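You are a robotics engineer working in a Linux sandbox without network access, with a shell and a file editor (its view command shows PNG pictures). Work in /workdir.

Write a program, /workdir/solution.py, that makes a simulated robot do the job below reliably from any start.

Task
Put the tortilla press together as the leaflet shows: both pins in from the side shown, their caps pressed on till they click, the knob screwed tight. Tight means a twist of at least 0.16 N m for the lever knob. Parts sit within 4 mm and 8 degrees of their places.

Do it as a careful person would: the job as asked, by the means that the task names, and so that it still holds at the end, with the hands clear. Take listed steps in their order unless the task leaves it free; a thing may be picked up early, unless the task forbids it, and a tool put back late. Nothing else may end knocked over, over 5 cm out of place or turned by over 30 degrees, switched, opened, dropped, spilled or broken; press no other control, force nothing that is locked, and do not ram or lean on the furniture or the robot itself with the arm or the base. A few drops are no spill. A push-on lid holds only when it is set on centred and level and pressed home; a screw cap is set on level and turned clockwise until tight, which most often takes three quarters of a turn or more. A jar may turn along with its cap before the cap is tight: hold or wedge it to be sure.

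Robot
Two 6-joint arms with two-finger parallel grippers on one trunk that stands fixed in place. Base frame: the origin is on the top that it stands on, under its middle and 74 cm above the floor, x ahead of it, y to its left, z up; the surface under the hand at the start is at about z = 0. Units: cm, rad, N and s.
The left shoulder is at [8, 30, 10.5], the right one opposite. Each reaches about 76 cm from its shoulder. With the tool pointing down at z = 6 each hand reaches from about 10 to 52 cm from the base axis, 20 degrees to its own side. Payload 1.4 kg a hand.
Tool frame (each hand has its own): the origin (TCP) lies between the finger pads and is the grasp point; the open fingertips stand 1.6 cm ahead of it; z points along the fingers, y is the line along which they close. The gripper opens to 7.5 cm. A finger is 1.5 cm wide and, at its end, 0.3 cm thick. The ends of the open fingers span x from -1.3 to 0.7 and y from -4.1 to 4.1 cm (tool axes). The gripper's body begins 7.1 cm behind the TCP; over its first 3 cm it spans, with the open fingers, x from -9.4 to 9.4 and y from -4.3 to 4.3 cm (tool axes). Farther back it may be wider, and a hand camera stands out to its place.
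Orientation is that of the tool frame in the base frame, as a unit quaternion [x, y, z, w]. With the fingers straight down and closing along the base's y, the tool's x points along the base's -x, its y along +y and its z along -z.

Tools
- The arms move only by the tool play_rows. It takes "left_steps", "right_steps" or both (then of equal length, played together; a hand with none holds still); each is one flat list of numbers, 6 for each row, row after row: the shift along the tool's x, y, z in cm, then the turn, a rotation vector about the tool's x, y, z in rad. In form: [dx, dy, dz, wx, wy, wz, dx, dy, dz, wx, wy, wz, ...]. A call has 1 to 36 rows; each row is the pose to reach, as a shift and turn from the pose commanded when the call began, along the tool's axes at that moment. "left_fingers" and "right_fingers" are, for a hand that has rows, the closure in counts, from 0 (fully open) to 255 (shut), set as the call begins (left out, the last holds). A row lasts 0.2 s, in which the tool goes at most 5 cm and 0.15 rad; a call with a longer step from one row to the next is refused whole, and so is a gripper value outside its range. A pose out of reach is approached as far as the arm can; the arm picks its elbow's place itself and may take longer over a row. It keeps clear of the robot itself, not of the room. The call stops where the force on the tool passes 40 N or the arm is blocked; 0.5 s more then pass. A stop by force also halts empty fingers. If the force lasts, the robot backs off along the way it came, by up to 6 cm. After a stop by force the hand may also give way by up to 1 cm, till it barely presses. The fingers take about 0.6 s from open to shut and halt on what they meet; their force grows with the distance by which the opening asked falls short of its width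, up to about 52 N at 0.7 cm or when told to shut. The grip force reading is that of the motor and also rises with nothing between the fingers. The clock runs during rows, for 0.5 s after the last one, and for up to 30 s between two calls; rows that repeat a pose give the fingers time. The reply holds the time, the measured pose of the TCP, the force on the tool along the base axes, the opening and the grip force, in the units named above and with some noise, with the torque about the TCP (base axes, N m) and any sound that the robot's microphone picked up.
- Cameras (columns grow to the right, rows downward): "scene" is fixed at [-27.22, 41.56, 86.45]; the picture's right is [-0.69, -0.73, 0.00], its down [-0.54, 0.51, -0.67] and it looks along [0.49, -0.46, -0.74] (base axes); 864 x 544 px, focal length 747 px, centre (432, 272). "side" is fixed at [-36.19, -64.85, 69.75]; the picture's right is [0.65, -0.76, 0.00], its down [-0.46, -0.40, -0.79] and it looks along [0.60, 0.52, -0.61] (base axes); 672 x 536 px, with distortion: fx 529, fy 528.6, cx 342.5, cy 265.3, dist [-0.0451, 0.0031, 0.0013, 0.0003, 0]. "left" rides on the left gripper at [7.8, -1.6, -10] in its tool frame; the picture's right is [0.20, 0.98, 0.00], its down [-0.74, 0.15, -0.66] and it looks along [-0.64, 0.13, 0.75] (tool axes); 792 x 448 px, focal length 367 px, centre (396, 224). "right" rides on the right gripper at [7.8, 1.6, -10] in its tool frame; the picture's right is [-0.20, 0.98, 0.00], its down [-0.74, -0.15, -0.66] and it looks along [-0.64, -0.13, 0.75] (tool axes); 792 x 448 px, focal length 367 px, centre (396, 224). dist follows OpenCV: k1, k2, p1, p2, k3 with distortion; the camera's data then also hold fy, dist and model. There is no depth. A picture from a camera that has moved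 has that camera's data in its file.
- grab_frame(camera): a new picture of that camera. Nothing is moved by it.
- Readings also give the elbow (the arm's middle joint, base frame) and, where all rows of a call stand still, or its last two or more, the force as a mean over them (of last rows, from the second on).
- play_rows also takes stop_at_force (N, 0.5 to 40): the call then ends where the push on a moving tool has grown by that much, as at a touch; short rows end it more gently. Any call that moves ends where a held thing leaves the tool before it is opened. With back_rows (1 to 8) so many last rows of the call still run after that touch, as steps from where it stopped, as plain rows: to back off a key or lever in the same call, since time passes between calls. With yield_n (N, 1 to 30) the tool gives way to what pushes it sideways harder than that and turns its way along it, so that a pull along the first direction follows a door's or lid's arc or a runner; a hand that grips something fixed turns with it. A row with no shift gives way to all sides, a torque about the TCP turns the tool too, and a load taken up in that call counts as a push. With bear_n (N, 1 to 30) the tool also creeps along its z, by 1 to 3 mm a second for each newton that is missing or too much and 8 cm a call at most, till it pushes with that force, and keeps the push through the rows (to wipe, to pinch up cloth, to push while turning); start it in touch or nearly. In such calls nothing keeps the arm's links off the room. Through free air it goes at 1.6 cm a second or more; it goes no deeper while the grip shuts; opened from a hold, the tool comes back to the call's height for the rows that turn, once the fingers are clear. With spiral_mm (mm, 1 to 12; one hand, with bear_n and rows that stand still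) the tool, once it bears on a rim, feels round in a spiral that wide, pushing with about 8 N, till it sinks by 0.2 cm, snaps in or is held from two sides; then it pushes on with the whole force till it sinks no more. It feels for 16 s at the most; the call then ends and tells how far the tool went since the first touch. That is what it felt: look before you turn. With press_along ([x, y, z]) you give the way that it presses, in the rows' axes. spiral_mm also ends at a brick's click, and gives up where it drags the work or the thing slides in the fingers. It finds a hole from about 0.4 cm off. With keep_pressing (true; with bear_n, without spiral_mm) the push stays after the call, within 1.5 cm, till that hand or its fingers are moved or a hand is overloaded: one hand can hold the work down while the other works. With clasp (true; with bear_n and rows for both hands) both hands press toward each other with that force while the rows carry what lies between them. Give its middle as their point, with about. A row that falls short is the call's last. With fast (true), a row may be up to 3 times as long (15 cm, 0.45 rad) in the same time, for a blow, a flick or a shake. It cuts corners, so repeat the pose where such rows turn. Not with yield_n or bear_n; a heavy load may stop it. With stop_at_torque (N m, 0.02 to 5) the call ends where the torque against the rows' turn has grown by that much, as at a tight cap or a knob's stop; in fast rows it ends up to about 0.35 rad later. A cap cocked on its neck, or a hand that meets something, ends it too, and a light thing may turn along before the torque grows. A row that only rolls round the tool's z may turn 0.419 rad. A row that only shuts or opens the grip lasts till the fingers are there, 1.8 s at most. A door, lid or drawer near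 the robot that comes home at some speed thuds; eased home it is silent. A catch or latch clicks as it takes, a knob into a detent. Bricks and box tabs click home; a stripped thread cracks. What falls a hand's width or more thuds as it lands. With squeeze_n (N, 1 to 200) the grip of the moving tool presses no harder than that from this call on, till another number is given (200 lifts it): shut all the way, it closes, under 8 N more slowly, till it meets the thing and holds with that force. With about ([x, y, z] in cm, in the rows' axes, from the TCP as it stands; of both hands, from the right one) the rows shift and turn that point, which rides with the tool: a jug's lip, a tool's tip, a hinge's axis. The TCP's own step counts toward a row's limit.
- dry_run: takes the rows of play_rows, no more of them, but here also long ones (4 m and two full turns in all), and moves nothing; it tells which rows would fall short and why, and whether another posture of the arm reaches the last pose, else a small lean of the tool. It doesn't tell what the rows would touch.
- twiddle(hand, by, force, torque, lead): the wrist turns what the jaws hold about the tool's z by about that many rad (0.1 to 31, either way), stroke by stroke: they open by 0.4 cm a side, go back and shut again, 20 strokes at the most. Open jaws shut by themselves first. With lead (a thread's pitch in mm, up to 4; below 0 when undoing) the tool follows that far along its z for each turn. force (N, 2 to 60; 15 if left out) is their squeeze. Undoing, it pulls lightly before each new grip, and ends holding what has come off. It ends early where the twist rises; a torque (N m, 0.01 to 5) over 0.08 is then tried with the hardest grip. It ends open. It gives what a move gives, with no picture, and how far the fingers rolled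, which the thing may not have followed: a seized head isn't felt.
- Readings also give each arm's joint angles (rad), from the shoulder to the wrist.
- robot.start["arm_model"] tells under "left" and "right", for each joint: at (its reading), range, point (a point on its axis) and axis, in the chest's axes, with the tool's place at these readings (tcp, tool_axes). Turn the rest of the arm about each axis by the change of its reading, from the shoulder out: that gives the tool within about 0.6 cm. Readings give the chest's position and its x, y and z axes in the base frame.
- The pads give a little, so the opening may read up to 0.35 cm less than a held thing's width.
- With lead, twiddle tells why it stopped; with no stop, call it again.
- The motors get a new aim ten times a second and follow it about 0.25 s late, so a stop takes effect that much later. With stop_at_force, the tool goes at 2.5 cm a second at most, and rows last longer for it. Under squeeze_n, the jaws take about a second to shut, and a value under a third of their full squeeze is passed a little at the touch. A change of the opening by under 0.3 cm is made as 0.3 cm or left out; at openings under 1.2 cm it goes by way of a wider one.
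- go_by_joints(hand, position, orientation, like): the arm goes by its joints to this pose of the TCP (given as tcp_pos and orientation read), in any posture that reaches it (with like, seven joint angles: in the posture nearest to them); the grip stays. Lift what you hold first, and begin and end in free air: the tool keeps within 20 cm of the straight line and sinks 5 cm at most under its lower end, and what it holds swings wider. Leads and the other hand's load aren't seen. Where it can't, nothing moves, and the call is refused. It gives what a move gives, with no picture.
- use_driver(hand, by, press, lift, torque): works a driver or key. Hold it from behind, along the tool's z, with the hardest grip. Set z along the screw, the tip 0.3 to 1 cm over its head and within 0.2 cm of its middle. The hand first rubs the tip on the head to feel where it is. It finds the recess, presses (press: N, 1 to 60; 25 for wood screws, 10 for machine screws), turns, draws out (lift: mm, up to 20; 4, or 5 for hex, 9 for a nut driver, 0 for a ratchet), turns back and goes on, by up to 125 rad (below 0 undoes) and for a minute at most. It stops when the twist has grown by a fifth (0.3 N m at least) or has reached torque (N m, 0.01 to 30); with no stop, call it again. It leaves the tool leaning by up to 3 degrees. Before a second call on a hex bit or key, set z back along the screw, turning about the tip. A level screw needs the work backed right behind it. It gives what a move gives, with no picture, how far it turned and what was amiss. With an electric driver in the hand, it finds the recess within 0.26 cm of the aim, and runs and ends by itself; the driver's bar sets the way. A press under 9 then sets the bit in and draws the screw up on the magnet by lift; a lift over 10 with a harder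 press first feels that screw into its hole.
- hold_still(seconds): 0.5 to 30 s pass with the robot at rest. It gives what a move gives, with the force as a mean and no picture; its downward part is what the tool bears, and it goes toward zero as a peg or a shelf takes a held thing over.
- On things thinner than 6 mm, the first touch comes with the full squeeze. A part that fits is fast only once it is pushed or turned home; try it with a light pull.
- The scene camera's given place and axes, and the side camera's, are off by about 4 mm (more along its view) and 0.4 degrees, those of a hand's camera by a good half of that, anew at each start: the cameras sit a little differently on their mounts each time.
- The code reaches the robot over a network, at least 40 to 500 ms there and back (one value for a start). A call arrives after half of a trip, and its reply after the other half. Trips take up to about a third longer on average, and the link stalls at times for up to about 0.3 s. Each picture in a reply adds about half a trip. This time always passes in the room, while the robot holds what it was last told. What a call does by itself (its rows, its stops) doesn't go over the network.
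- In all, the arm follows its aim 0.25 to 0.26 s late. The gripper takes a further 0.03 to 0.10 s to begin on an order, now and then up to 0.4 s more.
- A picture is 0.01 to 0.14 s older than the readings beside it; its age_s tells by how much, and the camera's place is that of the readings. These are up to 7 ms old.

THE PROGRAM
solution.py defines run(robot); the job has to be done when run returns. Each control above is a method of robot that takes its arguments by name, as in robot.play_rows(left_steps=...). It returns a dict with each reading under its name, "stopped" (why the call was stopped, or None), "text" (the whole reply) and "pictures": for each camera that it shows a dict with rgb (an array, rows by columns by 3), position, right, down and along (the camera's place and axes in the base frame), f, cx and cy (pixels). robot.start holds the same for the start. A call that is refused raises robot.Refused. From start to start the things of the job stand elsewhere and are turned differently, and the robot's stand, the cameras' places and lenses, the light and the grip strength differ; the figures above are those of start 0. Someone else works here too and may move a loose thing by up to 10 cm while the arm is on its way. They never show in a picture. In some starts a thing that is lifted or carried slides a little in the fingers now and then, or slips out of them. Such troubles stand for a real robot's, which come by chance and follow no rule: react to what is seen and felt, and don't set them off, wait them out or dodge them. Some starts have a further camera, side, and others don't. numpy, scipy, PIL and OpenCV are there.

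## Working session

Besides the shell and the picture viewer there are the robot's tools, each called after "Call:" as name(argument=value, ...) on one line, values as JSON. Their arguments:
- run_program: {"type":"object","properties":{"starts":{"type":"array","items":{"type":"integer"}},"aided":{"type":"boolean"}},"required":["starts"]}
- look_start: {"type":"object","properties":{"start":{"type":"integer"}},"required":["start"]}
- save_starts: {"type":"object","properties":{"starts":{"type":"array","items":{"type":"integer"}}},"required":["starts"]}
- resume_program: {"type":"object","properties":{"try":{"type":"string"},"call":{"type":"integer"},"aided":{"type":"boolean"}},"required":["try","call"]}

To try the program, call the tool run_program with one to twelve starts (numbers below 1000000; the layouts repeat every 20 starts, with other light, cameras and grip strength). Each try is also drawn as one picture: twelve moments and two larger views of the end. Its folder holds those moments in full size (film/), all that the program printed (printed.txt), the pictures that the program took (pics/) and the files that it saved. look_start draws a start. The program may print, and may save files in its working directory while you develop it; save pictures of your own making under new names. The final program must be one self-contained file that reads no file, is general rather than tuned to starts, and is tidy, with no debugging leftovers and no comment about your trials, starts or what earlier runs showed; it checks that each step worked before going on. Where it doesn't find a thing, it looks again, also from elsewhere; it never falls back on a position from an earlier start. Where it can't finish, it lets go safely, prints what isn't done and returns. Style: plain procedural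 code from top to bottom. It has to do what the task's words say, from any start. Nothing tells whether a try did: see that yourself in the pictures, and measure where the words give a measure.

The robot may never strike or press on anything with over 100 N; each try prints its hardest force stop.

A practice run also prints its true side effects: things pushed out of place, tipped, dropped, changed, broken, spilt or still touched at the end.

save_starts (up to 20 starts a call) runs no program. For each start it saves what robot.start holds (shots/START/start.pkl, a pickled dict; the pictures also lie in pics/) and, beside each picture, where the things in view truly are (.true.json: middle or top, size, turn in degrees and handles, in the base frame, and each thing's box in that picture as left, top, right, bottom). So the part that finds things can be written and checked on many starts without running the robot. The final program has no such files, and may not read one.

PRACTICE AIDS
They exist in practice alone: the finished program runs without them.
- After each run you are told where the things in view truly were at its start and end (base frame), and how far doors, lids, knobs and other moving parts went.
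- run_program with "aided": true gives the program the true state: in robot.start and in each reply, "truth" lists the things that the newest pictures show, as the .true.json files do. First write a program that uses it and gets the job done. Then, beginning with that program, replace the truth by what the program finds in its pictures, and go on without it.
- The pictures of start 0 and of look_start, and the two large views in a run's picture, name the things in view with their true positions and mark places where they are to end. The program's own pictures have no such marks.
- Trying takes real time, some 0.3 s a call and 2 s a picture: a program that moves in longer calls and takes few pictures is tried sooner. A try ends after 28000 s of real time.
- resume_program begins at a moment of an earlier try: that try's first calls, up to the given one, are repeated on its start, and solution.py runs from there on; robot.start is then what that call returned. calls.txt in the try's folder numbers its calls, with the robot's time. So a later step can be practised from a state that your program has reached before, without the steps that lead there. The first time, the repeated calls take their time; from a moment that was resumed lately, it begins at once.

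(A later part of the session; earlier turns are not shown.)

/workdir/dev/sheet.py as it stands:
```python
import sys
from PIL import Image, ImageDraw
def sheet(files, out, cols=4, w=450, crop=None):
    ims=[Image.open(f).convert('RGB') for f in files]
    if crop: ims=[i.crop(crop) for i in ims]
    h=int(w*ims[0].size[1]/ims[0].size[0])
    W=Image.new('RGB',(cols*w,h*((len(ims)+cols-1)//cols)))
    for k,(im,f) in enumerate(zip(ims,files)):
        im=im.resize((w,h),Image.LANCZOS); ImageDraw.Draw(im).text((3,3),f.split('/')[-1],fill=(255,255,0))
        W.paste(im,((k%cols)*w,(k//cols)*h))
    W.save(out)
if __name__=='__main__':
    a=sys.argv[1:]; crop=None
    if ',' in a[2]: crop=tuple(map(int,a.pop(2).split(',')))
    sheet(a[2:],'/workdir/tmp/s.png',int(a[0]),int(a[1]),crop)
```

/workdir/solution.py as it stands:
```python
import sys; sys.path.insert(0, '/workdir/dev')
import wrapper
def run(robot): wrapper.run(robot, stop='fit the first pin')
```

Call:
run_program(starts=[512,503], aided=true)

```text
start 512: the program ran to its end; ended at 216 s after 103 calls; force stops 0; side effects: none; picture: runs/033_start512/film.png
truly, at the start (base frame, cm): press base middle [33.6, 9.3, 3.9], turned -113.0 degrees; upper press plate middle [40.4, 42.8, 2.0], turned 111.0 degrees; press lever middle [34.3, -14.2, 1.9], turned -95.0 degrees; hinge pin middle [38.3, -26.0, 1.3], turned -107.0 degrees; hinge pin middle [44.2, -26.5, 1.3], turned -107.0 degrees; lever knob middle [19.2, -28.3, 2.3], turned -132.0 degrees; pin cap middle [24.2, 38.5, 1.3], turned 171.0 degrees; pin cap middle [24.2, 32.0, 1.3], turned 171.0 degrees; blue plate tray middle [36.2, 39.5, 0.8], turned -90.0 degrees; blue lever tray middle [34.2, -21.2, 0.8], turned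 -95.0 degrees; yellow t-shirt middle [34.8, -48.0, 3.9], its own corners (two of the hem, then the upper outer ends) [[34.1, -52.9, 0.6], [35.8, -48.4, 0.5], [42.9, -42.7, 0.5], [24.2, -49.7, 0.5]], the middle of its top edge [33.8, -43.8, 1.1], 18% lying open; blue washing basket middle [34.2, -48.0, 3.5], turned -90.0 degrees; green dish towel middle [58.8, -48.4, 2.2], its own corners [[67.5, -41.9, 0.5], [50.7, -39.2, 0.5], [50.3, -53.8, 0.5], [67.5, -56.2, 0.5]], 25% lying open; grey linen basket middle [58.9, -48.0, 2.3], turned -90.0 degrees; press leaflet middle [63.8, 10.0, 13.3], turned -90.0 degrees; pink washing basket middle [34.2, 68.0, 3.5], turned -90.0 degrees
truly, at the end (base frame, cm): press base middle [28.2, 7.7, 3.9], turned -84.0 degrees; upper press plate middle [26.6, 7.6, 4.0], turned -84.0 degrees; press lever middle [34.3, -14.2, 1.9], turned -95.0 degrees; hinge pin middle [38.3, -26.0, 1.3], turned -107.0 degrees; hinge pin middle [44.2, -26.5, 1.3], turned -107.0 degrees; lever knob middle [19.2, -28.3, 2.3], turned -132.0 degrees; pin cap middle [24.2, 38.5, 1.3], turned 172.0 degrees; pin cap middle [24.2, 32.0, 1.3], turned 172.0 degrees; blue lever tray middle [34.2, -21.2, 0.8], turned -95.0 degrees; blue plate tray middle [36.2, 39.5, 0.8], turned -90.0 degrees; press leaflet middle [63.8, 10.0, 13.3], turned -90.0 degrees

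start 503: the program ran to its end; ended at 189 s after 87 calls; force stops 0; side effects: none; picture: runs/033_start503/film.png
truly, at the start (base frame, cm): press base middle [24.2, -0.5, 3.9], turned -77.0 degrees; upper press plate middle [40.3, 31.5, 2.0], turned -90.0 degrees; press lever middle [34.6, -23.0, 1.9], turned -87.0 degrees; hinge pin middle [40.2, -34.1, 1.3], turned -99.0 degrees; hinge pin middle [46.2, -33.8, 1.3], turned -99.0 degrees; lever knob middle [23.8, -36.6, 2.3], turned 94.0 degrees; pin cap middle [24.2, 28.5, 1.3], turned 172.0 degrees; pin cap middle [24.2, 22.0, 1.3], turned 172.0 degrees; blue plate tray middle [36.2, 29.5, 0.8], turned -90.0 degrees; blue lever tray middle [35.5, -29.9, 0.8], turned -87.0 degrees; yellow t-shirt middle [34.8, -58.0, 3.9], its own corners (two of the hem, then the upper outer ends) [[34.1, -62.9, 0.6], [35.8, -58.4, 0.5], [42.9, -52.7, 0.5], [24.2, -59.7, 0.5]], the middle of its top edge [33.8, -53.8, 1.1], 18% lying open; pink washing basket middle [34.2, 58.0, 3.5], turned -90.0 degrees; teal t-shirt middle [33.9, 58.7, 4.0], its own corners (two of the hem, then the upper outer ends) [[34.1, 50.9, 0.5], [33.9, 57.4, 0.5], [43.0, 63.5, 0.5], [26.0, 52.9, 0.5]], the middle of its top edge [35.5, 66.0, 1.6], 18% lying open; blue washing basket middle [34.2, -58.0, 3.5], turned -90.0 degrees; orange napkin middle [58.6, 58.0, 2.0], its own corners [[50.4, 63.6, 0.5], [53.0, 50.0, 0.5], [64.2, 49.1, 2.7], [67.5, 66.1, 2.2]], 31% lying open; white linen basket middle [58.9, 58.0, 2.3], turned -90.0 degrees
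truly, at the end (base frame, cm): press base middle [26.9, 0.0, 3.9], turned -91.0 degrees; upper press plate middle [25.3, 0.0, 4.0], turned -91.0 degrees; press lever middle [34.6, -23.0, 1.9], turned -87.0 degrees; hinge pin middle [40.2, -34.1, 1.3], turned -99.0 degrees; hinge pin middle [46.2, -33.8, 1.3], turned -99.0 degrees; lever knob middle [23.8, -36.6, 2.3], turned 94.0 degrees; pin cap middle [24.2, 28.5, 1.3], turned 172.0 degrees; pin cap middle [24.2, 22.0, 1.3], turned 172.0 degrees; blue plate tray middle [36.2, 29.5, 0.8], turned -90.0 degrees; blue lever tray middle [35.5, -29.9, 0.8], turned -87.0 degrees; press leaflet middle [63.8, 0.0, 13.3], turned -90.0 degrees
```

```bash
cd /workdir; cp tmp/solution_v11.py solution.py; for s in 512 503; do cat runs/033_start$s/printed.txt | tail -5; grep -vE " play .*head pan|KEEP|fingers (left|right)" runs/033_start$s/log.txt | sed -n '/fit the plate/,$p' | cut -c1-190; done
```

```text
47 83s STAGE fit the plate wall 110 cpu 19
47 83s relocate left -0.70 0 [40.72 41.19 1.00] -45.00
50 89s  obs p23 l plate 0.76/0.76   sur 1 d 0.21 0.3 r 19 err[1.71 -1.18 0.05] yaw -1.3
52 92s  obs p24 l plate 0.76/0.76   sur 2 d 0.09 0.2 r 17 err[1.70 -1.21 0.05] yaw -1.3
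56 100s  grasp left plate [0.03 -0.04 0.03] [0.12 0.07 -0.04] gap 1.18 60.30
67 122s  obs p25 l plate 0.76/0.76   sur 1 d 0.39 0.5 r 21 err[1.67 -1.26 0.06] yaw -0.6
69 125s  obs p26 l plate 0.78/0.79   sur 6 d 0.04 0.5 r 17 err[1.68 -1.25 0.06] yaw -1.0
73 133s  grasp left plate [0.12 -0.03 -0.11] [0.12 -0.08 -0.37] gap 1.18 59.80
75 135s  obs p27 l plate 0.79/0.80   sur 2 d 0.24 1.1 r 16 err[1.53 -1.14 0.07] yaw -1.3
78 143s  obs p28 l plate 0.22/0.73 LOOSE  sur 2 d 0.59 1.1 r 16 err[0.27 -0.78 0.03] yaw -1.1
82 154s  obs p29 r base 0.64/0.64   sur 13 d 1.13 0.9 r 26 err[0.25 -0.55 0.01] yaw -2.5
82 154s  obs p29 r plate 0.64/0.65   sur 10 d 0.60 0.9 r 24 err[0.26 -0.61 -0.18] yaw -2.3
86 169s  obs p30 r base 0.63/0.63   sur 3 d 0.42 0.4 r 33 err[0.20 -0.68 0.03] yaw -2.8
86 169s  obs p30 r plate 0.64/0.64   sur 4 d 0.18 0.6 r 31 err[0.21 -0.59 -0.05] yaw -3.0
92 191s knuckle 0 [0.43 -0.11 1.36]
93 191s  obs p31 l plate 0.75/0.75   sur 0 d 0.01 0.1 r 16 err[0.06 -0.71 0.02] yaw -2.9
94 191s  obs p32 r base 0.63/0.63   sur 2 d 0.07 0.1 r 33 err[0.20 -0.68 0.03] yaw -2.9
94 191s  obs p32 r plate 0.66/0.66   sur 2 d 0.08 0.2 r 32 err[0.11 -0.69 0.01] yaw -2.9
94 191s knuckle 0 [0.49 -0.05 1.29]
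102 213s  obs p33 r base 0.59/0.59   sur 2 d 0.18 0.2 r 29 err[0.12 -0.74 0.03] yaw -3.1
102 213s  obs p33 r plate 0.65/0.65   sur 2 d 0.10 0.6 r 29 err[0.07 -0.75 -0.07] yaw -3.0
102 213s seated [-0.07 -0.03 -0.07]
103 216s REL plate [-1.60 0.07 0.10] 0 lever [3.78 -22.42 -2.00] -11 knob [-12.71 -34.86 -1.60] -48 base [28.2, 7.7, 3.9] 6.00
103 216s STAGE fit the first pin wall 269 cpu 29
48 93s STAGE fit the plate wall 117 cpu 20
51 99s  obs p23 l plate 0.78/0.78   sur 4 d 0.28 0.8 r 20 err[0.34 -0.12 0.01] yaw -0.6
53 102s  obs p24 l plate 0.77/0.77   sur 3 d 0.09 0.2 r 17 err[0.37 -0.13 0.01] yaw -0.7
57 111s  grasp left plate [0.03 -0.07 0.04] [-0.07 0.04 -0.03] gap 1.19 57.40
59 113s  obs p25 l plate 0.77/0.77   sur 0 d 0.06 0.2 r 15 err[0.25 -0.08 0.06] yaw -0.7
62 121s  obs p26 l plate 0.72/0.72   sur 1 d 0.00 0.1 r 15 err[0.12 -0.03 0.23] yaw -1.1
65 127s  obs p27 r base 0.67/0.67   sur 4 d 0.44 0.8 r 28 err[0.26 0.05 0.01] yaw -1.0
65 127s  obs p27 r plate 0.59/0.59   sur 4 d 0.46 0.3 r 25 err[0.40 0.11 -0.14] yaw -1.5
69 137s  obs p28 r base 0.61/0.60   sur 2 d 0.22 0.2 r 27 err[0.22 -0.11 0.03] yaw -1.2
69 137s  obs p28 r plate 0.59/0.59   sur 1 d 0.11 0.2 r 25 err[0.31 -0.03 -0.16] yaw -1.0
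76 164s knuckle 0 [0.30 0.02 1.24]
77 164s  obs p29 l plate 0.73/0.73   sur 2 d 0.01 0.2 r 15 err[0.17 -0.08 -0.08] yaw -1.1
78 164s  obs p30 r base 0.59/0.59   sur 0 d 0.02 0.0 r 27 err[0.21 -0.10 0.03] yaw -1.1
78 164s  obs p30 r plate 0.59/0.59   sur 2 d 0.07 0.0 r 26 err[0.23 -0.08 -0.10] yaw -1.1
78 164s knuckle 0 [0.39 0.08 1.24]
86 186s  obs p31 r base 0.57/0.56   sur 1 d 0.18 0.2 r 33 err[0.25 -0.10 0.03] yaw -1.1
86 186s  obs p31 r plate 0.59/0.59   sur 2 d 0.15 0.2 r 32 err[0.24 -0.01 -0.13] yaw -1.0
86 186s seated [-0.03 0.00 -0.14]
87 189s REL plate [-1.60 -0.03 0.10] 0 lever [8.10 -22.86 -2.00] 4 knob [-2.46 -36.65 -1.60] 185 base [26.9, 0.0, 3.9] -1.00
87 189s STAGE fit the first pin wall 238 cpu 29
```

```bash
cd /workdir && export OMP_NUM_THREADS=1; ls runs/032_start503/pics | grep png | tr '\n' ' ' | cut -c1-900; echo; sed -n '/^def in_the_way/,/^def observe_fingers/p' src/c_vision.py; grep -n "GOOD_FIT *=" src/*.py
```

```text
000_left.png 000_right.png 000_scene.png 000_side.png 001_scene.png 002_side.png 003_scene.png 004_side.png 006_right.png 010_right.png 012_right.png 016_left.png 019_left.png 020_scene.png 021_side.png 023_left.png 025_scene.png 026_side.png 028_right.png 029_scene.png 030_side.png 032_right.png 033_scene.png 037_left.png 039_left.png 056_left.png 060_left.png 062_left.png 070_left.png 074_left.png 078_right.png 081_right.png 088_right.png 091_right.png 092_left.png 108_left.png 110_left.png 120_left.png 123_left.png 129_right.png 136_right.png 146_left.png 147_right.png 157_right.png 159_scene.png 160_side.png 163_right.png 168_right.png 170_right.png 176_right.png 180_right.png 184_left.png 195_left.png 197_left.png 211_left.png 215_right.png 217_right.png 225_right.png 227_right.png 229_right.png 233_left.png 236_left.png 241_left.png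 244_left.png 246_left.png 248_left.png 250_left.p

def in_the_way(pic, name=None):
    """The known things but one, each with the camera's pose in its axes."""
    return [(MODELS[kind(other)], inv(place(other)) @ pic['pose']) for other in S['things'] if other != name]


GOOD_FIT = dict(base=0.42, plate=0.42, lever=0.42, pin=0.36, cap=0.4, knob=0.29)


def match(pic, name, new=False):
    """Fit a thing in a picture near where it is believed to be: a score (0: not there) and the filter's update."""
    hand = pic['camera'] if pic['camera'] in HANDS else None

    def pose_of(x):
        return inv(tool_pose(hand, x) @ mount(hand, x) if hand else pic['pose']) @ place(name, x)

    prior, J, cov = predict(pose_of, set(slots_of(hand or 'table') + slots_of(name)))
    if hand:
        pic['pose'] = tool_pose(hand) @ mount(hand)
    else:
        cov = cov + spread(np.eye(3), 0.7, 0.4)
    loose = np.degrees(np.sqrt(np.trace(cov[3:, 3:]))) > 3
    T, score, H = locate(pic, MODELS[kind(name)], prior, cov, in_the_way(pic, name), 100 if loose else 25)
    surprise = diff(prior, T) @ inv(cov) @ diff(prior, T)
    if parent(name) == 'table':
        score = min(score, likeness(pic, kind(name), T, new))
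    seen = score > GOOD_FIT[kind(name)] and surprise < 45
    trace('match', pic, name, prior, T, score, surprise, seen)
    return score * seen, (pose_of, J, cov, T, inv(H))


def observe(pic, name):
    """Learn from a picture where a thing is, allowing that it may have been pushed or have slid. False if it isn't seen."""
    score, update = match(pic, name)
    before, held = S['P'].copy(), parent(name) in HANDS
    if held:
        blind_to_tilt = kind(name) == ('lever' if pic['camera'] == parent(name) else 'pin')
        doubt(name, (0.4, 0.08, 0.4), 0.5 if blind_to_tilt else (1.5, 8, 0.5))
    else:
        doubt(name, (0.8, 0.8, 0.05), (0.5, 0.5, 6))
    loose_score, loose_update = match(pic, name)
    if loose_score > score + (0.1 if held else 0.05):
        score, update = loose_score, loose_update
    else:
        S['P'] = before
    if score:
        correct(*update)
    trace('observe', pic, name, score, update is loose_update)
    return score > 0


def observe_fingers(pic):
src/c_vision.py:201:GOOD_FIT = dict(base=0.42, plate=0.42, lever=0.42, pin=0.36, cap=0.4, knob=0.29)
```

```bash
cd /workdir && export OMP_NUM_THREADS=1; P=runs/032_start503/pics; python3 dev/sheet.py 3 600 $P/056_left.png $P/062_left.png $P/070_left.png $P/074_left.png $P/078_right.png $P/081_right.png $P/088_right.png $P/091_right.png $P/092_left.png; cat dev/wrapper.py | head -150
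```

```text
"""Development harness: logging, overlays, checkpoints."""
import glob, os, pickle, time, types, traceback, importlib.util, shutil
import numpy as np, cv2
import main as M
from main import *
np.set_printoptions(precision=2, suppress=True, linewidth=220, floatmode='fixed')
NAMES = {'base':'press base','plate':'upper press plate','lever':'press lever','pin':'hinge pin','cap':'pin cap','knob':'lever knob'}
CENTRE = {'base':(.1,0,3.9),'plate':(-1.475,0,1.65),'lever':(-11.3,0,.52),'pin':(3.34,0,0),'cap':(0,0,0),'knob':(0,0,1.9)}
W = dict(calls=0, truth=[], m=[], pic=0, log=None, stop=None, last=None)
class Done(Exception): pass
def fmt(a):
    if isinstance(a, np.ndarray): return '['+' '.join('%.2f'%v for v in a.ravel())+']'
    return '%.2f'%a if isinstance(a, (float, np.floating)) else str(a)
def say(*a):
    if W['log'] is None: W['log'] = open('log.txt', 'w')
    print('%d %.0fs' % (W['calls'], S.get('reply', {}).get('time', 0)), *map(fmt, a), file=W['log'], flush=True)
def err(name):
    c = apply(place(name), CENTRE[kind(name)]); ts = [t for t in W['truth'] if t['name']==NAMES[kind(name)]]
    if not ts: return ''
    t = min(ts, key=lambda t: norm(c-t['centre']))
    return 'err'+fmt(c-t['centre']) + (' yaw %.1f' % wrap(heading(place(name))-t['yaw']-90) if kind(name) in ('base','plate','lever') else '')
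def overlay(pic, name, T, colour):
    if W['last'] is not pic: W['last'] = pic; W['im'] = cv2.resize(pic['rgb'][..., ::-1], None, fx=2, fy=2, interpolation=cv2.INTER_CUBIC)
    e = edges_in_view(pic, MODELS[kind(name)], T, in_the_way(pic, name))
    for u, v in (project(pic, apply(T, e[:, :3]))+.5)*2-.5: cv2.circle(W['im'], (int(round(u)), int(round(v))), 1, colour, -1)
    os.makedirs('ov', exist_ok=True); cv2.imwrite('ov/%03d.jpg' % W['pic'], W['im'])
def trace(what, *a):
    if what == 'match': W['m'].append(a)
    elif what == 'observe':
        pic, name, score, how = a; m = W['m'][-1 if how else 0]
        d = diff(m[2], m[3])
        say(' obs p%d'%W['pic'], pic['camera'][0], name, '/'.join('%.2f'%x[4] for x in W['m']), {True:'LOOSE',False:''}.get(how, how), '' if score and name in S['things'] else 'UNSEEN', 'sur %.0f'%m[5], 'd %.2f %.1f'%(norm(d[:3]), np.degrees(norm(d[3:]))), 'r %.0f'%norm(apply(m[3], MIDDLE[kind(name)])), err(name) if name in S['things'] else '')
        overlay(pic, name, m[3], (0,255,0) if score and name in S['things'] else (0,0,255)); W['m'] = []
    elif what == 'play':
        part, options, r = a
        extra = [l for l in r['text'].split('\n') if not l.startswith(('left_','right_','time','chest','stops so far')) and 'joints allow' not in l]
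        if extra or r['stopped']: say('  play', list(part), options, extra)
    elif what == 'settle': say('  settle', a[0][0], a[1][:3], 'ang %.1f' % np.degrees(norm(a[1][3:]))) if W.get('verbose') else None
    elif what == 'fingers': say(' fingers', a[0], a[1], a[2][:3], np.degrees(a[2][3:]))
    elif what == 'grasp': say(' grasp', a[0], a[1], a[2][:3], np.degrees(a[2][3:]), 'gap', gap(a[0]), S['reply'][a[0]+'_finger_force'])
    elif what == 'truth': say(' truth', [(t['centre'], t['yaw']) for t in W['truth'] if t['name']==NAMES[a[0]]])
    elif what == 'keep':
        say('KEEP', 'fall_%03d.pkl' % W['pic'])
        pickle.dump(dict(S={k: (v if k!='reply' else {x: y for x, y in v.items() if x!='pictures'}) for k, v in S.items() if k not in ('robot','album')}, name=a[0], guess=a[2], truth=W.get('all'), pics=[{k: p[k] for k in ('camera','rgb','mask','pose','f','cx','cy')} for p in a[1]]), open('fall_%03d.pkl' % W['pic'], 'wb'))
    elif what == 'stage':
        A = W.get('all', {}); b = A.get(NAMES['base'])
        if b: say('REL', *[x for w in ('plate', 'lever', 'knob') if NAMES[w] in A for x in (w, apply(turn(z=-b['yaw']-90), np.array(A[NAMES[w]]['centre'])-b['centre']), int(A[NAMES[w]]['yaw']-b['yaw']))], 'base', b['centre'], b['yaw']+90)
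        say('STAGE', a[0], 'wall %.0f cpu %.0f' % (time.time()-W['t0'], time.process_time()))
        pickle.dump(dict(S={k: (v if k!='reply' else {x: y for x, y in v.items() if x!='pictures'}) for k, v in S.items() if k not in ('robot','album')}, stage=a[0], calls=W['calls']), open('ck_%03d.pkl' % W['calls'], 'wb'))
        if a[0] == W['stop']: raise Done
    else: say(*a)
def proxy(robot):
    p = types.SimpleNamespace(start=robot.start, Refused=robot.Refused)
    def wrap_(n):
        def f(**k):
            if n == 'grab_frame' and k['camera'] in HANDS and W.get('states', True):
                os.makedirs('st', exist_ok=True); pickle.dump({k_: (v if k_!='reply' else {x: y for x, y in v.items() if x!='pictures'}) for k_, v in S.items() if k_ not in ('robot','album')}, open('st/%03d.pkl' % (W['pic']+1), 'wb'))
            for h in HANDS:
                nm = S.get('things') and held_by(h)
                if nm in W.get('drops', ()) and list(k) == [h+'_steps'] and len(k[h+'_steps']) >= 60 and W['rng'].random() < (0.6 if len(k[h+'_steps']) == 120 else 1):
                    W['drops'].remove(nm); j = int(W['rng'].integers(2, len(k[h+'_steps'])//6))
                    robot.play_rows(**{h+'_steps': k[h+'_steps'][:6*j]}); robot.play_rows(**{h+'_steps': [0.]*12}, **fingers(h, WIDTH[kind(nm)]+1.5))
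                    r = robot.play_rows(**{h+'_steps': [0.]*18, h+'_fingers': 255}); W['calls'] += 3; say('DROP', nm, j, r[h+'_tcp_pos']); return dict(r, stopped='dropped')
            W['calls'] += 1; r = getattr(robot, n)(**k)
            if n == 'grab_frame': W['pic'] += 1
            if r.get('truth'): W['truth'] = r['truth']; W.setdefault('all', {}).update({t['name']: t for t in r['truth']})
            if n not in ('grab_frame', 'play_rows'): trace('play', {n: 0}, k, r)
            return r
        return f
    for n in ('play_rows','grab_frame','hold_still','twiddle','dry_run','go_by_joints'): setattr(p, n, wrap_(n))
    return p
def run(robot, stop=None, resume=None, script=None, verbose=False, drops=(), share=1):
    W.update(drops=[d for d in drops if np.random.default_rng().random() < share], rng=np.random.default_rng(), stop=stop, t0=time.time(), verbose=verbose); M.trace = stage_trace; p = proxy(robot)
    try:
        if resume:
            c = pickle.load(open('/workdir/runs/'+resume, 'rb')); S.clear(); S.update(c['S'], robot=p, album=[]); S.setdefault('lost', {}); S.setdefault('blocked', []); S.setdefault('taken', set()); W['calls'] = c['calls']
            if stop or not script: M.work_through(M.STEPS[[s[0] for s in M.STEPS].index(c['stage']):])
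        else: M.run(p)
        if not script: stage_trace('stage', 'end')
    except Done: pass
    except Exception: say(traceback.format_exc()); print('CRASH', traceback.format_exc()[-600:]); return
    if script:
        try: exec(open('/workdir/dev/'+script).read(), dict(vars(M), say=say, W=W))
        except Exception: say(traceback.format_exc()); print('CRASH', traceback.format_exc()[-600:])
def stage_trace(what, *a):
    if what == 'stage': M.take_in(S['robot'].hold_still(seconds=0.5))
    trace(what, *a)
```

View /workdir/tmp/s.png

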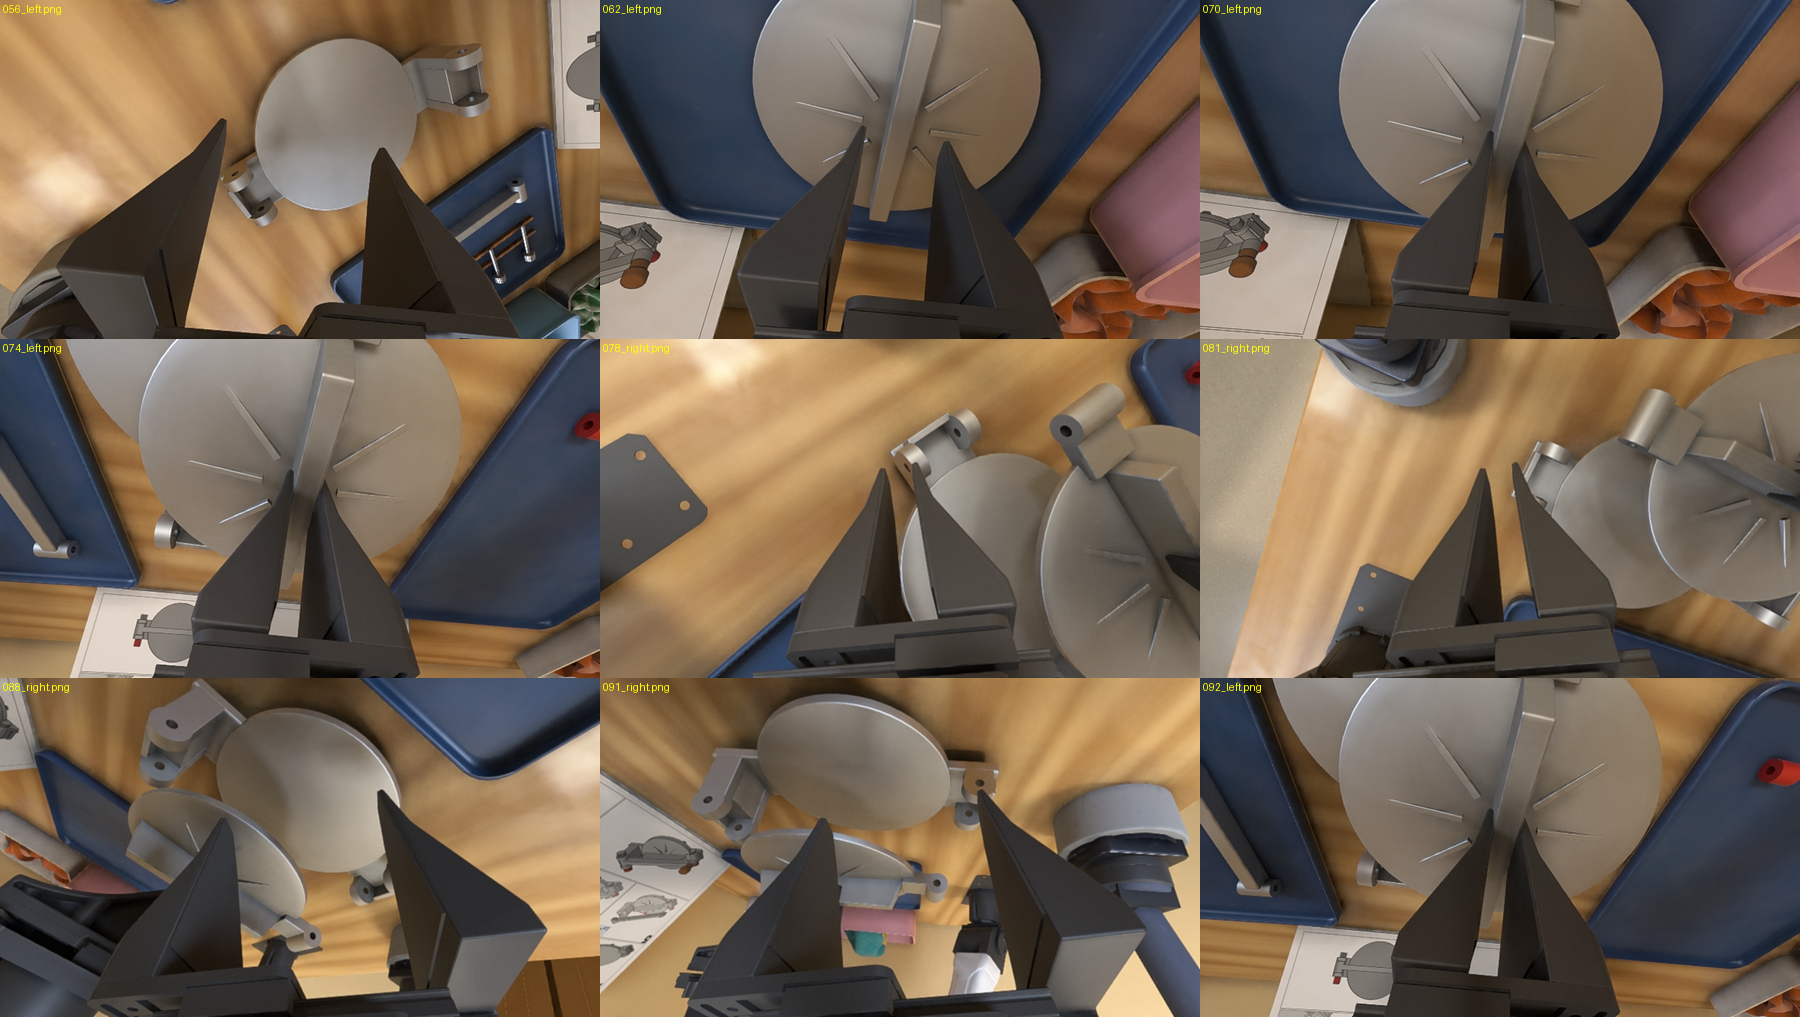

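```bash
cd /workdir && grep -n "taken" src/*.py dev/*.py | head -20; sed -n '/^def begin/,/^def /p' src/b_state.py; sed -n '/^def lose/,/^def /p' src/*.py; sed -n '/^def attempt/,/^def /p' src/*.py; sed -n '/^def park/,/^def /p' src/*.py; cat dev/mk.sh; ls dev
```

```text
src/b_state.py:64:    S.update(robot=robot, reply=start, things={}, lost={}, taken=set(), blocked=[], trays={}, album=[], clicked=False,
src/d_motion.py:181:    taken_out = np.zeros(6)
src/d_motion.py:189:        S[hand]['command'], taken_out = moved(S[hand]['command'], lag), taken_out + lag
src/d_motion.py:190:        if miss < tolerance or norm(taken_out[:3]) > 1.8:
src/d_motion.py:193:        S[hand]['command'] = moved(S[hand]['command'], -taken_out)
src/e_handling.py:280:    """The grips with which a thing can be taken through all poses of one of the goals."""
src/e_handling.py:361:    tilt = 2.5 if what != 'pin' else 6 if name in S['taken'] else 1.5  # a pin lies level only on its rest
src/e_handling.py:363:    S['taken'].add(name)
dev/main.py:332:    S.update(robot=robot, reply=start, things={}, lost={}, taken=set(), blocked=[], trays={}, album=[], clicked=False,
dev/main.py:1076:    taken_out = np.zeros(6)
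dev/main.py:1084:        S[hand]['command'], taken_out = moved(S[hand]['command'], lag), taken_out + lag
dev/main.py:1085:        if miss < tolerance or norm(taken_out[:3]) > 1.8:
dev/main.py:1088:        S[hand]['command'] = moved(S[hand]['command'], -taken_out)
dev/main.py:1551:    """The grips with which a thing can be taken through all poses of one of the goals."""
dev/main.py:1632:    tilt = 2.5 if what != 'pin' else 6 if name in S['taken'] else 1.5  # a pin lies level only on its rest
dev/main.py:1634:    S['taken'].add(name)
dev/wrapper.py:76:            c = pickle.load(open('/workdir/runs/'+resume, 'rb')); S.clear(); S.update(c['S'], robot=p, album=[]); S.setdefault('lost', {}); S.setdefault('blocked', []); S.setdefault('taken', set()); W['calls'] = c['calls']
def begin(robot):
    start = robot.start
    S.clear()
    S.update(robot=robot, reply=start, things={}, lost={}, taken=set(), blocked=[], trays={}, album=[], clicked=False,
             cameras=list(start['pictures']), rng=np.random.default_rng(0), x=np.zeros(42 + 6 * len(THINGS)),
             P=np.diag(np.r_[ARM_SIGMA, ARM_SIGMA, np.zeros(6 * len(THINGS))] ** 2))
    chest = frame(start['chest position'], Rotation.from_matrix(np.array(start['chest axes']).T).as_matrix())
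    for hand in HANDS:
        arm, tool = start['arm_model'][hand], tool_reading(start, hand)
        pic = start['pictures'].get(hand) or robot.grab_frame(camera=hand)['pictures'][hand]
        S[hand] = dict(at=np.array(arm['at'])[JOINTS], range=np.array(arm['range'])[JOINTS],
                       point=apply(chest, arm['point'])[JOINTS], axis=unit(arm['axis'])[JOINTS] @ chest[:3, :3].T,
                       tool=chest @ frame(arm['tcp'], Rotation.from_matrix(np.array(arm['tool_axes']).T).as_matrix()),
                       camera=inv(tool) @ camera_reading(pic), command=tool, q=np.array(arm['at'])[JOINTS], ahead=[])
        S[hand]['twist'] = np.array([frame(np.cross(p, a), np.cross(np.eye(3), a)) - np.diag([0, 0, 0, 1])
                                     for a, p in zip(S[hand]['axis'], S[hand]['point'])])


def joint_errors(hand, q, x):
def lose(name, words):
    """Forget a thing that has fallen, but for the spot where the search for it will begin."""
    T = place(name)
    S['lost'][name] = lying(kind(name), *apply(T, MIDDLE[kind(name)])[:2], heading(T))
    del S['things'][name]
    raise RuntimeError(f'the {kind(name)} {words}')


def check_grips():
def attempt(words, step, *arguments):
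    try:
        step(*arguments)
    except (RuntimeError, S['robot'].Refused) as trouble:
        print(f'Trouble ({words}): {trouble}')
        trace('note', 'TROUBLE', trouble)
        return False
    return True


def lose(name, words):
def park(hand):
    """Take a hand out of the other one's way, to hang over its own side."""
    if abs(tool_pose(hand)[1, 3]) < 27 or tool_pose(hand)[2, 3] < 9:
        travel(hand, shift(30, SIDE[hand] * 31, 16) @ DOWN @ turn(y=-15), ask=False)


# ---------------------------------------------------------------- looking

def landmarks(name, T=None, near=None, within=4.):
#!/bin/bash
# mk.sh FIRST LAST : mock runs on two cores, short report
cd /workdir/dev; export OMP_NUM_THREADS=1; rm -f ../tmp/mk_*.txt
seq $1 $2 | xargs -P2 -I{} sh -c 'python3 mock.py {} > ../tmp/mk_{}.txt 2>&1'
for k in $(seq $1 $2); do if grep -q 'Trouble\|Error' ../tmp/mk_$k.txt; then awk '!s[$0]++' ../tmp/mk_$k.txt | sed 's/{.*} cpu//' | cut -c1-150; else echo -n "$k ok; "; fi; done
__pycache__
blk.py
calib.py
calib2.py
capstat.py
crop.py
e0.py
e1.py
ed.py
f0.py
f1.py
f2.py
f3.py
f4.py
f5.py
fall.py
g1.py
g2.py
g3.py
g4.py
g5.py
g6.py
g7.py
hand.py
k1.py
kin0.py
lay.py
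lg.sh
lint.py
load.py
m_base.py
m_fing.py
m_parts.py
main.py
mk.sh
mock.py
mod0.py
p1.py
p2.py
p3.py
reach.py
replay.py
rp.sh
sheet.py
stress.py
stress_lever.py
stress_lever2.py
t0.py
t1.py
t2.py
t_306.py
t_417.py
t_bar.py
t_bias.py
t_bore.py
t_clear.py
t_ends.py
t_find.py
t_knob.py
t_kp.py
t_pin.py
t_reach.py
t_route.py
t_x.py
variants.py
vis0.py
wrapper.py
```

```bash
cd /workdir && sed -n '200,543p' src/f_steps.py
```

```text
    def aim(depth, off=(0, 0)):
        return holding(name, place('base') @ pin_seat(name, depth, off) @ roll)

    check_base('right', aim(-2))
    approach('right', [aim(-2), aim(5.5), aim(5.5, (0, 4))])
    watch('right', ['base'])
    settle('right', aim(-1), 0.2)
    inward = -np.sign(HINGE[name][0])
    inspect('left', ['base', name], on_axis(name, -LUG_OUT), [(inward, 0.2, 0.7), (0, 0.5, 1), (-inward, 0.5, 1)])
    for off in 0.14 * FEELING:
        settle('right', aim(-0.4, off), 0.08)
        creep('right', *[joints_at('right', aim(depth, off)) for depth in (0.15, 0.9)])
        trace('note', 'feel', np.array(off), pin_tip(name))
        if pin_tip(name)[1] > 0.5 and watch('left', ['base']) and pin_tip(name)[1] > 0.5:
            break
    else:
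        raise RuntimeError('the pin did not find its bore')
    off, wiggles = pin_tip(name)[::2], 0
    while pin_tip(name)[1] < 4.85:
        depth = pin_tip(name)[1]
        T = aim(min(depth + 1.4, 5.6), off + 0.25 * FEELING[wiggles])
        creep('right', joints_at('right', T))
        seen = watch('left', ['base'])
        trace('note', 'push', wiggles, pin_tip(name), np.degrees(diff(aim(0), tool_pose('right'))[3:]))
        wiggles = wiggles + 1 if pin_tip(name)[1] < depth + 0.4 else 0
        if wiggles > 8 or not seen:
            raise RuntimeError('the pin stuck in its hinge')
        if norm(pin_tip(name)[::2]) > 0.7:
            raise RuntimeError('the pin went past its hinge')
        if wiggles == 1 and depth > 2:
            off = ease_grip(name)
    let_go('right', 'base', 1.4)
    believe(name, 'base', pin_seat(name, pin_tip(name)[1]), (0.3, 0.03, 0.03), 0.3)
    if not any(watch('right', ['base', name], on_axis(name, -LUG_OUT - 2), (x, -0.4, 1)) for x in (0, -0.7, 0.7)):
        lose(name, 'is not in its hinge')


BACKING = [shift(-HEAD - 0.15) @ turn(y=-tilt) @ gripping((0, 0, 0), yaw, pad=1.6)
           for tilt in (50, 40) for yaw in (-90, 90, -70, 70, -110, 110)]


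def push_pin_home(name):
    """Push on a pin's head with the tips of the shut right fingers, and stay there."""
    def room(B):
        poses = [place('base') @ pin_seat(name, depth) @ B for depth in (3, PIN_HOME)]
        to_left = between(body_balls('right', solve_arm('right', poses[1])[0], 0), claimed('left')).min()
        return min(to_left, 4) * all(can_be_at('right', T, 0, THINGS, 0.25) for T in poses)

    def aim(depth):
        return place('base') @ pin_seat(name, depth) @ backing

    backing, depth = max(BACKING, key=room), pin_tip(name)[1]
    if room(backing) < 2:
        raise RuntimeError("the pin's head is out of reach")
    approach('right', [shift(z=1.5) @ aim(depth - 2), aim(PIN_HOME)], 0)
    settle('right', aim(depth - 0.6), 0.2)
    creep('right', pushing('right', aim(PIN_HOME), aim(PIN_HOME)[:3, 3], 1.5 * place('base')[:3, 1]))
    short = diff(tool_pose('right'), aim(PIN_HOME))[:3] @ place('base')[:3, 1]
    trace('note', 'home', diff(aim(PIN_HOME), tool_pose('right')))
    believe(name, 'base', pin_seat(name, PIN_HOME - max(0, short)), (0.2, 0.03, 0.03), 0.3)
    if short > 0.7:
        raise RuntimeError('the pin did not go home')


# ---------------------------------------------------------------- the caps

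CAP_HOME = PIN_HOME - 2 * LUG_OUT


def cap_seat(name, depth, off=(0, 0)):
    """A cap's pose on the base with the pin's tip so deep in it."""
    return shift(*on_axis(name, PIN_HOME - LUG_OUT + CAP_HALF - depth) + (off[0], 0, off[1])) @ turn(z=-90)


def cap_mouth(name):
    """Where a cap's mouth is from its pin's tip: sideways, how deep on it, and upward."""
    return (apply(relative(name, 'base'), (CAP_HALF, 0, 0)) - on_axis(name, PIN_HOME - LUG_OUT)) * (1, -1, 1)


def slide_cap_on(name, aim):
    """Feel for the pin's tip with a cap's bore (one that hangs back or skids has missed). Gives the offset that fits."""
    for off in 0.16 * FEELING + (0, 0.08):
        settle('left', aim(-0.4, off), 0.08)
        for depths in ((0.15, 0.55), (0.95,), (1.5,)):
            creep('left', *[joints_at('left', aim(depth, off)) for depth in depths])
            mouth = cap_mouth(name)
            trace('note', 'cap', off, depths[-1], mouth)
            if mouth[1] < depths[-1] - 0.7 or norm(mouth[::2] - off) > 0.4:
                break
        else:
            return off
        glide('left', aim(-0.7, mouth[::2]), 0.5)
        if not watch('left', ['base', name]):
            break
    raise RuntimeError('the cap did not find its pin')


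def press_cap(name, aim, off):
    """Press a cap and its pin together between the hands, in ever harder pushes, till the cap clicks."""
    def press(depth, forces):
        along, point = place('base')[:3, 1], place(name)[:3, 3]
        return play({hand: [as_read(hand, pushing(hand, T, point, -SIDE[hand] * force * along)) for force in forces]
                     for hand, T in (('left', aim(min(depth, CAP_HOME), off)), ('right', backing))})

    backing = tool_pose('right')
    pressing = press(cap_mouth(name)[1], (2, 3, 4, 5, 6))
    for peak in range(9, 25, 3):
        if pressing and not S['clicked'] and norm(diff(backing, tool_pose('right'))[:3]) < 1:
            rising = np.linspace(6, peak, 6)
            pressing = press(cap_mouth(name)[1], [*rising, peak, *rising[::-1]])
            trace('note', 'press', peak, cap_mouth(name), diff(backing, tool_pose('right'))[:3])
    if pressing:
        press(CAP_HOME if S['clicked'] else 0.8, (4, 2, 0))
    doubt('base', (0.15, 0.3, 0), (0, 0, 1))


def fit_cap(name):
    """Line a cap up with its pin, push the pin home, and put the cap on while the right hand backs the pin."""
    pin, seats = name.replace('cap', 'pin'), [cap_seat(name, -2), cap_seat(name, CAP_HOME)]
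    if parent(name) == 'base':
        return
    pick_up(name, rolled(seats))
    roll = best_roll(name, seats)

    def aim(depth, off=(0, 0)):
        return holding(name, place('base') @ cap_seat(name, depth, off) @ roll)

    check_base('left', aim(-2))
    approach('left', [aim(-2), aim(CAP_HOME)])
    watch('left', [name, 'base'])
    settle('left', aim(-0.6), 0.2)
    watch('left', ['base', name])
    inward = -np.sign(HINGE[name][0])
    inspect('right', ['base', name], on_axis(name, LUG_OUT + 1), [(inward, -0.3, 0.7), (0, -0.5, 1), (-inward, -0.5, 1)])
    push_pin_home(pin)
    S['clicked'] = False
    press_cap(name, aim, slide_cap_on(name, aim))
    withdraw('right')
    if not S['clicked']:
        raise RuntimeError('the cap did not click')
    let_go('left', 'base', 1.4)
    believe(pin, 'base', pin_seat(pin), 0.03, 0.3)
    believe(name, 'base', cap_seat(name, CAP_HOME), 0.03, 0.3)
    inspect('left', ['base'], on_axis(name), [(0, 0.4, 1), (-0.6, 0.4, 1)], 1)


# ---------------------------------------------------------------- the knob

THREAD, PITCH = 0.75, 0.125  # the knob's way along the thread, in all and for a turn
TWIST = 0.3                  # N m beyond what free turning takes; 0.16 are asked for, and the reading is rough


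def knob_seat(height, off=(0, 0)):
    return place('lever') @ shift(STUD + off[0], off[1], BOSS_TOP + height)


def knob_miss():
    return relative('knob', 'lever')[:3, 3] - (STUD, 0, BOSS_TOP)


def knob_grip(height, a):
    """The right tool's pose on the knob, at a heading."""
    return knob_seat(height) @ turn(z=a) @ GRIPS['knob'][0]


def look_at_knob():
    sides = (-0.5, 1, 0.5), (1, 0.5, 0.5), (0.3, 1, 0.6)
    inspect('left', ['base', 'lever', 'knob'], apply(SEAT['lever'], (STUD, 0, 2)), sides)


def steady_press(hold):
    """Hold the press by the far cap with the left hand."""
    approach('left', [shift(z=4) @ place('base') @ hold, place('base') @ hold], wide('cap'))
    watch('left', ['base'])
    settle('left', place('base') @ hold, 0.2)
    set_fingers('left', WIDTH['cap'] + 0.5)
    set_fingers('left', WIDTH['cap'] - 0.35)


def stroke_headings(left=None):
    """The headings, clockwise, through which the right hand can turn the knob in one stroke, clear of the left arm."""
    def possible(a):
        return all(can_be_at('right', knob_grip(z, a), wide('knob'), THINGS, 0.04) for z in (0, 2.5)) \
            and (left is None or between(swing([a]), left).min() > 1.9)

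    arcs = [list(arc) for good, arc in itertools.groupby(np.arange(210, -70, -7.5), possible) if good]
    arc = max(arcs, key=len, default=[])
    if len(arc) < 8:
        raise RuntimeError('there is no room to turn the knob')
    return arc[max(1, (len(arc) - 20) // 2):-1][:20]


def swing(headings):
    return body_balls('right', [solve_arm('right', knob_grip(0, a))[0] for a in headings], wide('knob')).reshape(-1, 4)


def plan_screwing():
    """The left hand's hold on the far cap that leaves the right hand most room, and the headings of a stroke."""
    right, options = swing(stroke_headings()), []
    for lean, roll in itertools.product((25, 15, 35, 45), ROLLS):
        hold = relative('cap 2', 'base') @ turn(x=roll) @ gripping((-0.15, 0, 0), 0, 0, lean, 1)
        poses = [shift(z=z) @ place('base') @ hold for z in (0, 4)]
        if all(can_be_at('left', T, wide('cap'), THINGS) for T in poses):
            left = body_balls('left', [solve_arm('left', T)[0] for T in poses], wide('cap')).reshape(-1, 4)
            options.append((min(3, between(left, right).min()), hold, left))
    if not options:
        raise RuntimeError('the press cannot be held')
    _, hold, left = max(options, key=lambda option: option[0])
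    trace('note', 'steady', _)
    return hold, stroke_headings(left)


def start_knob(headings):
    """Feel the stud's top with the knob's rim, then dab the knob down until it sinks below that."""
    pick_up('knob', [[knob_seat(0) @ turn(z=a)] for a in range(0, 360, 30)])
    facing = headings[0] + 180 - heading(inv(relative('knob', 'right')))

    def aim(height, off=(0, 0)):
        return holding('knob', knob_seat(height, off) @ turn(z=facing))

    def dab(off, height):
        settle('right', aim(height + 0.4, off), 0.08)
        creep('right', *[joints_at('right', aim(height - depth, off)) for depth in (0.05, 0.48)])
        trace('note', 'dab', np.array(off), knob_miss(), S['reply']['right_contact_force'])

    approach('right', [aim(2.5), aim(0)])
    watch('right', ['knob', 'base', 'lever'])
    settle('right', aim(1.9), 0.2)
    look_at_knob()
    dab((0.75, 0), STUD_TOP - BOSS_TOP)
    top = knob_miss()[2]
    if abs(top - STUD_TOP + BOSS_TOP) < 0.35:
        for off in 0.14 * FEELING:
            dab(off, top)
            before = knob_miss()[2]
            if before < top - 0.17:
                return
            watch('left', ['base', 'lever'])
            trace('truth', 'knob')
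            top += knob_miss()[2] - before
    raise RuntimeError('the knob did not find its stud')


def shut_on_knob(squeeze):
    set_fingers('right', 0, squeeze_n=squeeze)
    if gap('right') < 1:
        lose('knob', 'came off its stud')


def take_knob(a):
    """Come down on the knob where it sits on its stud, and grip it lightly."""
    T = knob_grip(max(0, knob_miss()[2]), a)
    approach('right', [knob_grip(3.3, a), T], wide('knob'))
    if not settle('right', T, 0.2):
        raise RuntimeError('the fingers met something at the knob')
    shut_on_knob(15)


def shift_grip(headings, squeeze):
    """Open the fingers, swing them back round the knob to the first heading, and shut them."""
    set_fingers('right', WIDTH['knob'] + 1.8)
    now = headings[0] - 70 + wrap(heading(tool_pose('right')) - heading(knob_grip(0, headings[0] - 70)))
    stations = [solve_arm('right', knob_grip(knob_miss()[2], a))[0] for a in np.linspace(now, headings[0], 11)[1:]]
    play({'right': rows('right', stations + stations[-1:])})
    shut_on_knob(squeeze)


def screw_knob(headings, G):
    """Turn the knob stroke by stroke in a light grip; where it resists, twist it slowly in a hard one till it is tight."""
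    free = [0.1]
    for _ in range(int(1.6 * 360 * THREAD / PITCH / (headings[0] - headings[-1]))):
        bearing = (inv(knob_seat(0)) @ tool_pose('right') @ inv(G))[2, 3] - 0.15
        stroke = [solve_arm('right', knob_seat(bearing) @ turn(z=a + 180 - heading(G)) @ G) for a in headings[1:]]
        stations = [q for q, _ in itertools.takewhile(lambda posture: posture[1] > 0, stroke)] or [true_joints('right')]
        went_on, G = play({'right': rows('right', stations)}, stop_at_torque=0.15), GRIPS['knob'][0]
        height = max(0, knob_miss()[2] - PITCH * (headings[0] - headings[-1]) / 360)
        believe('knob', 'lever', shift(STUD, 0, BOSS_TOP + height), (0.05, 0.05, 0.3), 1)
        trace('note', 'stroke', bearing, height, S['reply']['right_torque'][2])
        if went_on and S['reply']['right_torque'][2] < np.median(free) + 0.1:
            free.append(S['reply']['right_torque'][2])
        else:
            shift_grip(headings, 200)
            for a in headings[0] - np.arange(2, 40, 2):
                play({'right': rows('right', [joints_at('right', knob_grip(height, a))])})
                trace('note', 'twist', a, S['reply']['right_torque'][2])
                if S['reply']['right_torque'][2] > np.median(free) + TWIST:
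                    return
        shift_grip(headings, 15)
    raise RuntimeError('the knob did not get tight')


def expect_lever_straight():
    T = relative('lever', 'base')
    believe('lever', 'base', shift(T[0, 3], 0, T[2, 3]) @ turn(y=-np.degrees(T[2, 0])), (0.05, 0.2, 0.05), (0.3, 0.3, 1))


def centre_lever():
    """Lead the lever by the gripped knob to the middle of its sideways play."""
    expect_lever_straight()
    miss = diff(tool_pose('right') @ inv(GRIPS['knob'][0]), knob_seat(0))[:3] * (1, 1, 0)
    settle('right', moved(tool_pose('right'), np.r_[miss, 0, 0, miss @ place('base')[:3, 1] / STUD]), 0.15)


def fit_knob():
    hold, headings = plan_screwing()
    if parent('knob') == 'lever':
        look_at_knob()
        take_knob(headings[0])
    else:
        start_knob(headings)
    steady_press(hold)
    G = inv(relative('knob', 'right'))
    believe('knob', 'lever', shift(STUD, 0, BOSS_TOP + np.clip(knob_miss()[2], 0, THREAD)), 0.05, 1)
    expect_lever_straight()
    screw_knob(headings, G)
    relax('right')
    centre_lever()
    set_fingers('left', wide('cap'))
    withdraw('left')
    leave_knob()
    if knob_miss()[2] > 0.35:
        raise RuntimeError('the knob is not down on the lever')


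def leave_knob():
    relax('right')
    set_fingers('right', wide('knob'))
    S['right']['ahead'] = []
    glide('right', shift(z=3) @ tool_pose('right'))
    look_at_knob()
    trace('note', 'knob', knob_miss(), relative('knob', 'base')[:3, 3])


def straighten_lever():
    """See that the lever lies along the middle of the press."""
    for _ in range(3):
        if abs(relative('knob', 'base')[1, 3]) < 0.22:
            return
        take_knob(stroke_headings()[0])
        centre_lever()
        leave_knob()
    raise RuntimeError('the lever lies askew')
```

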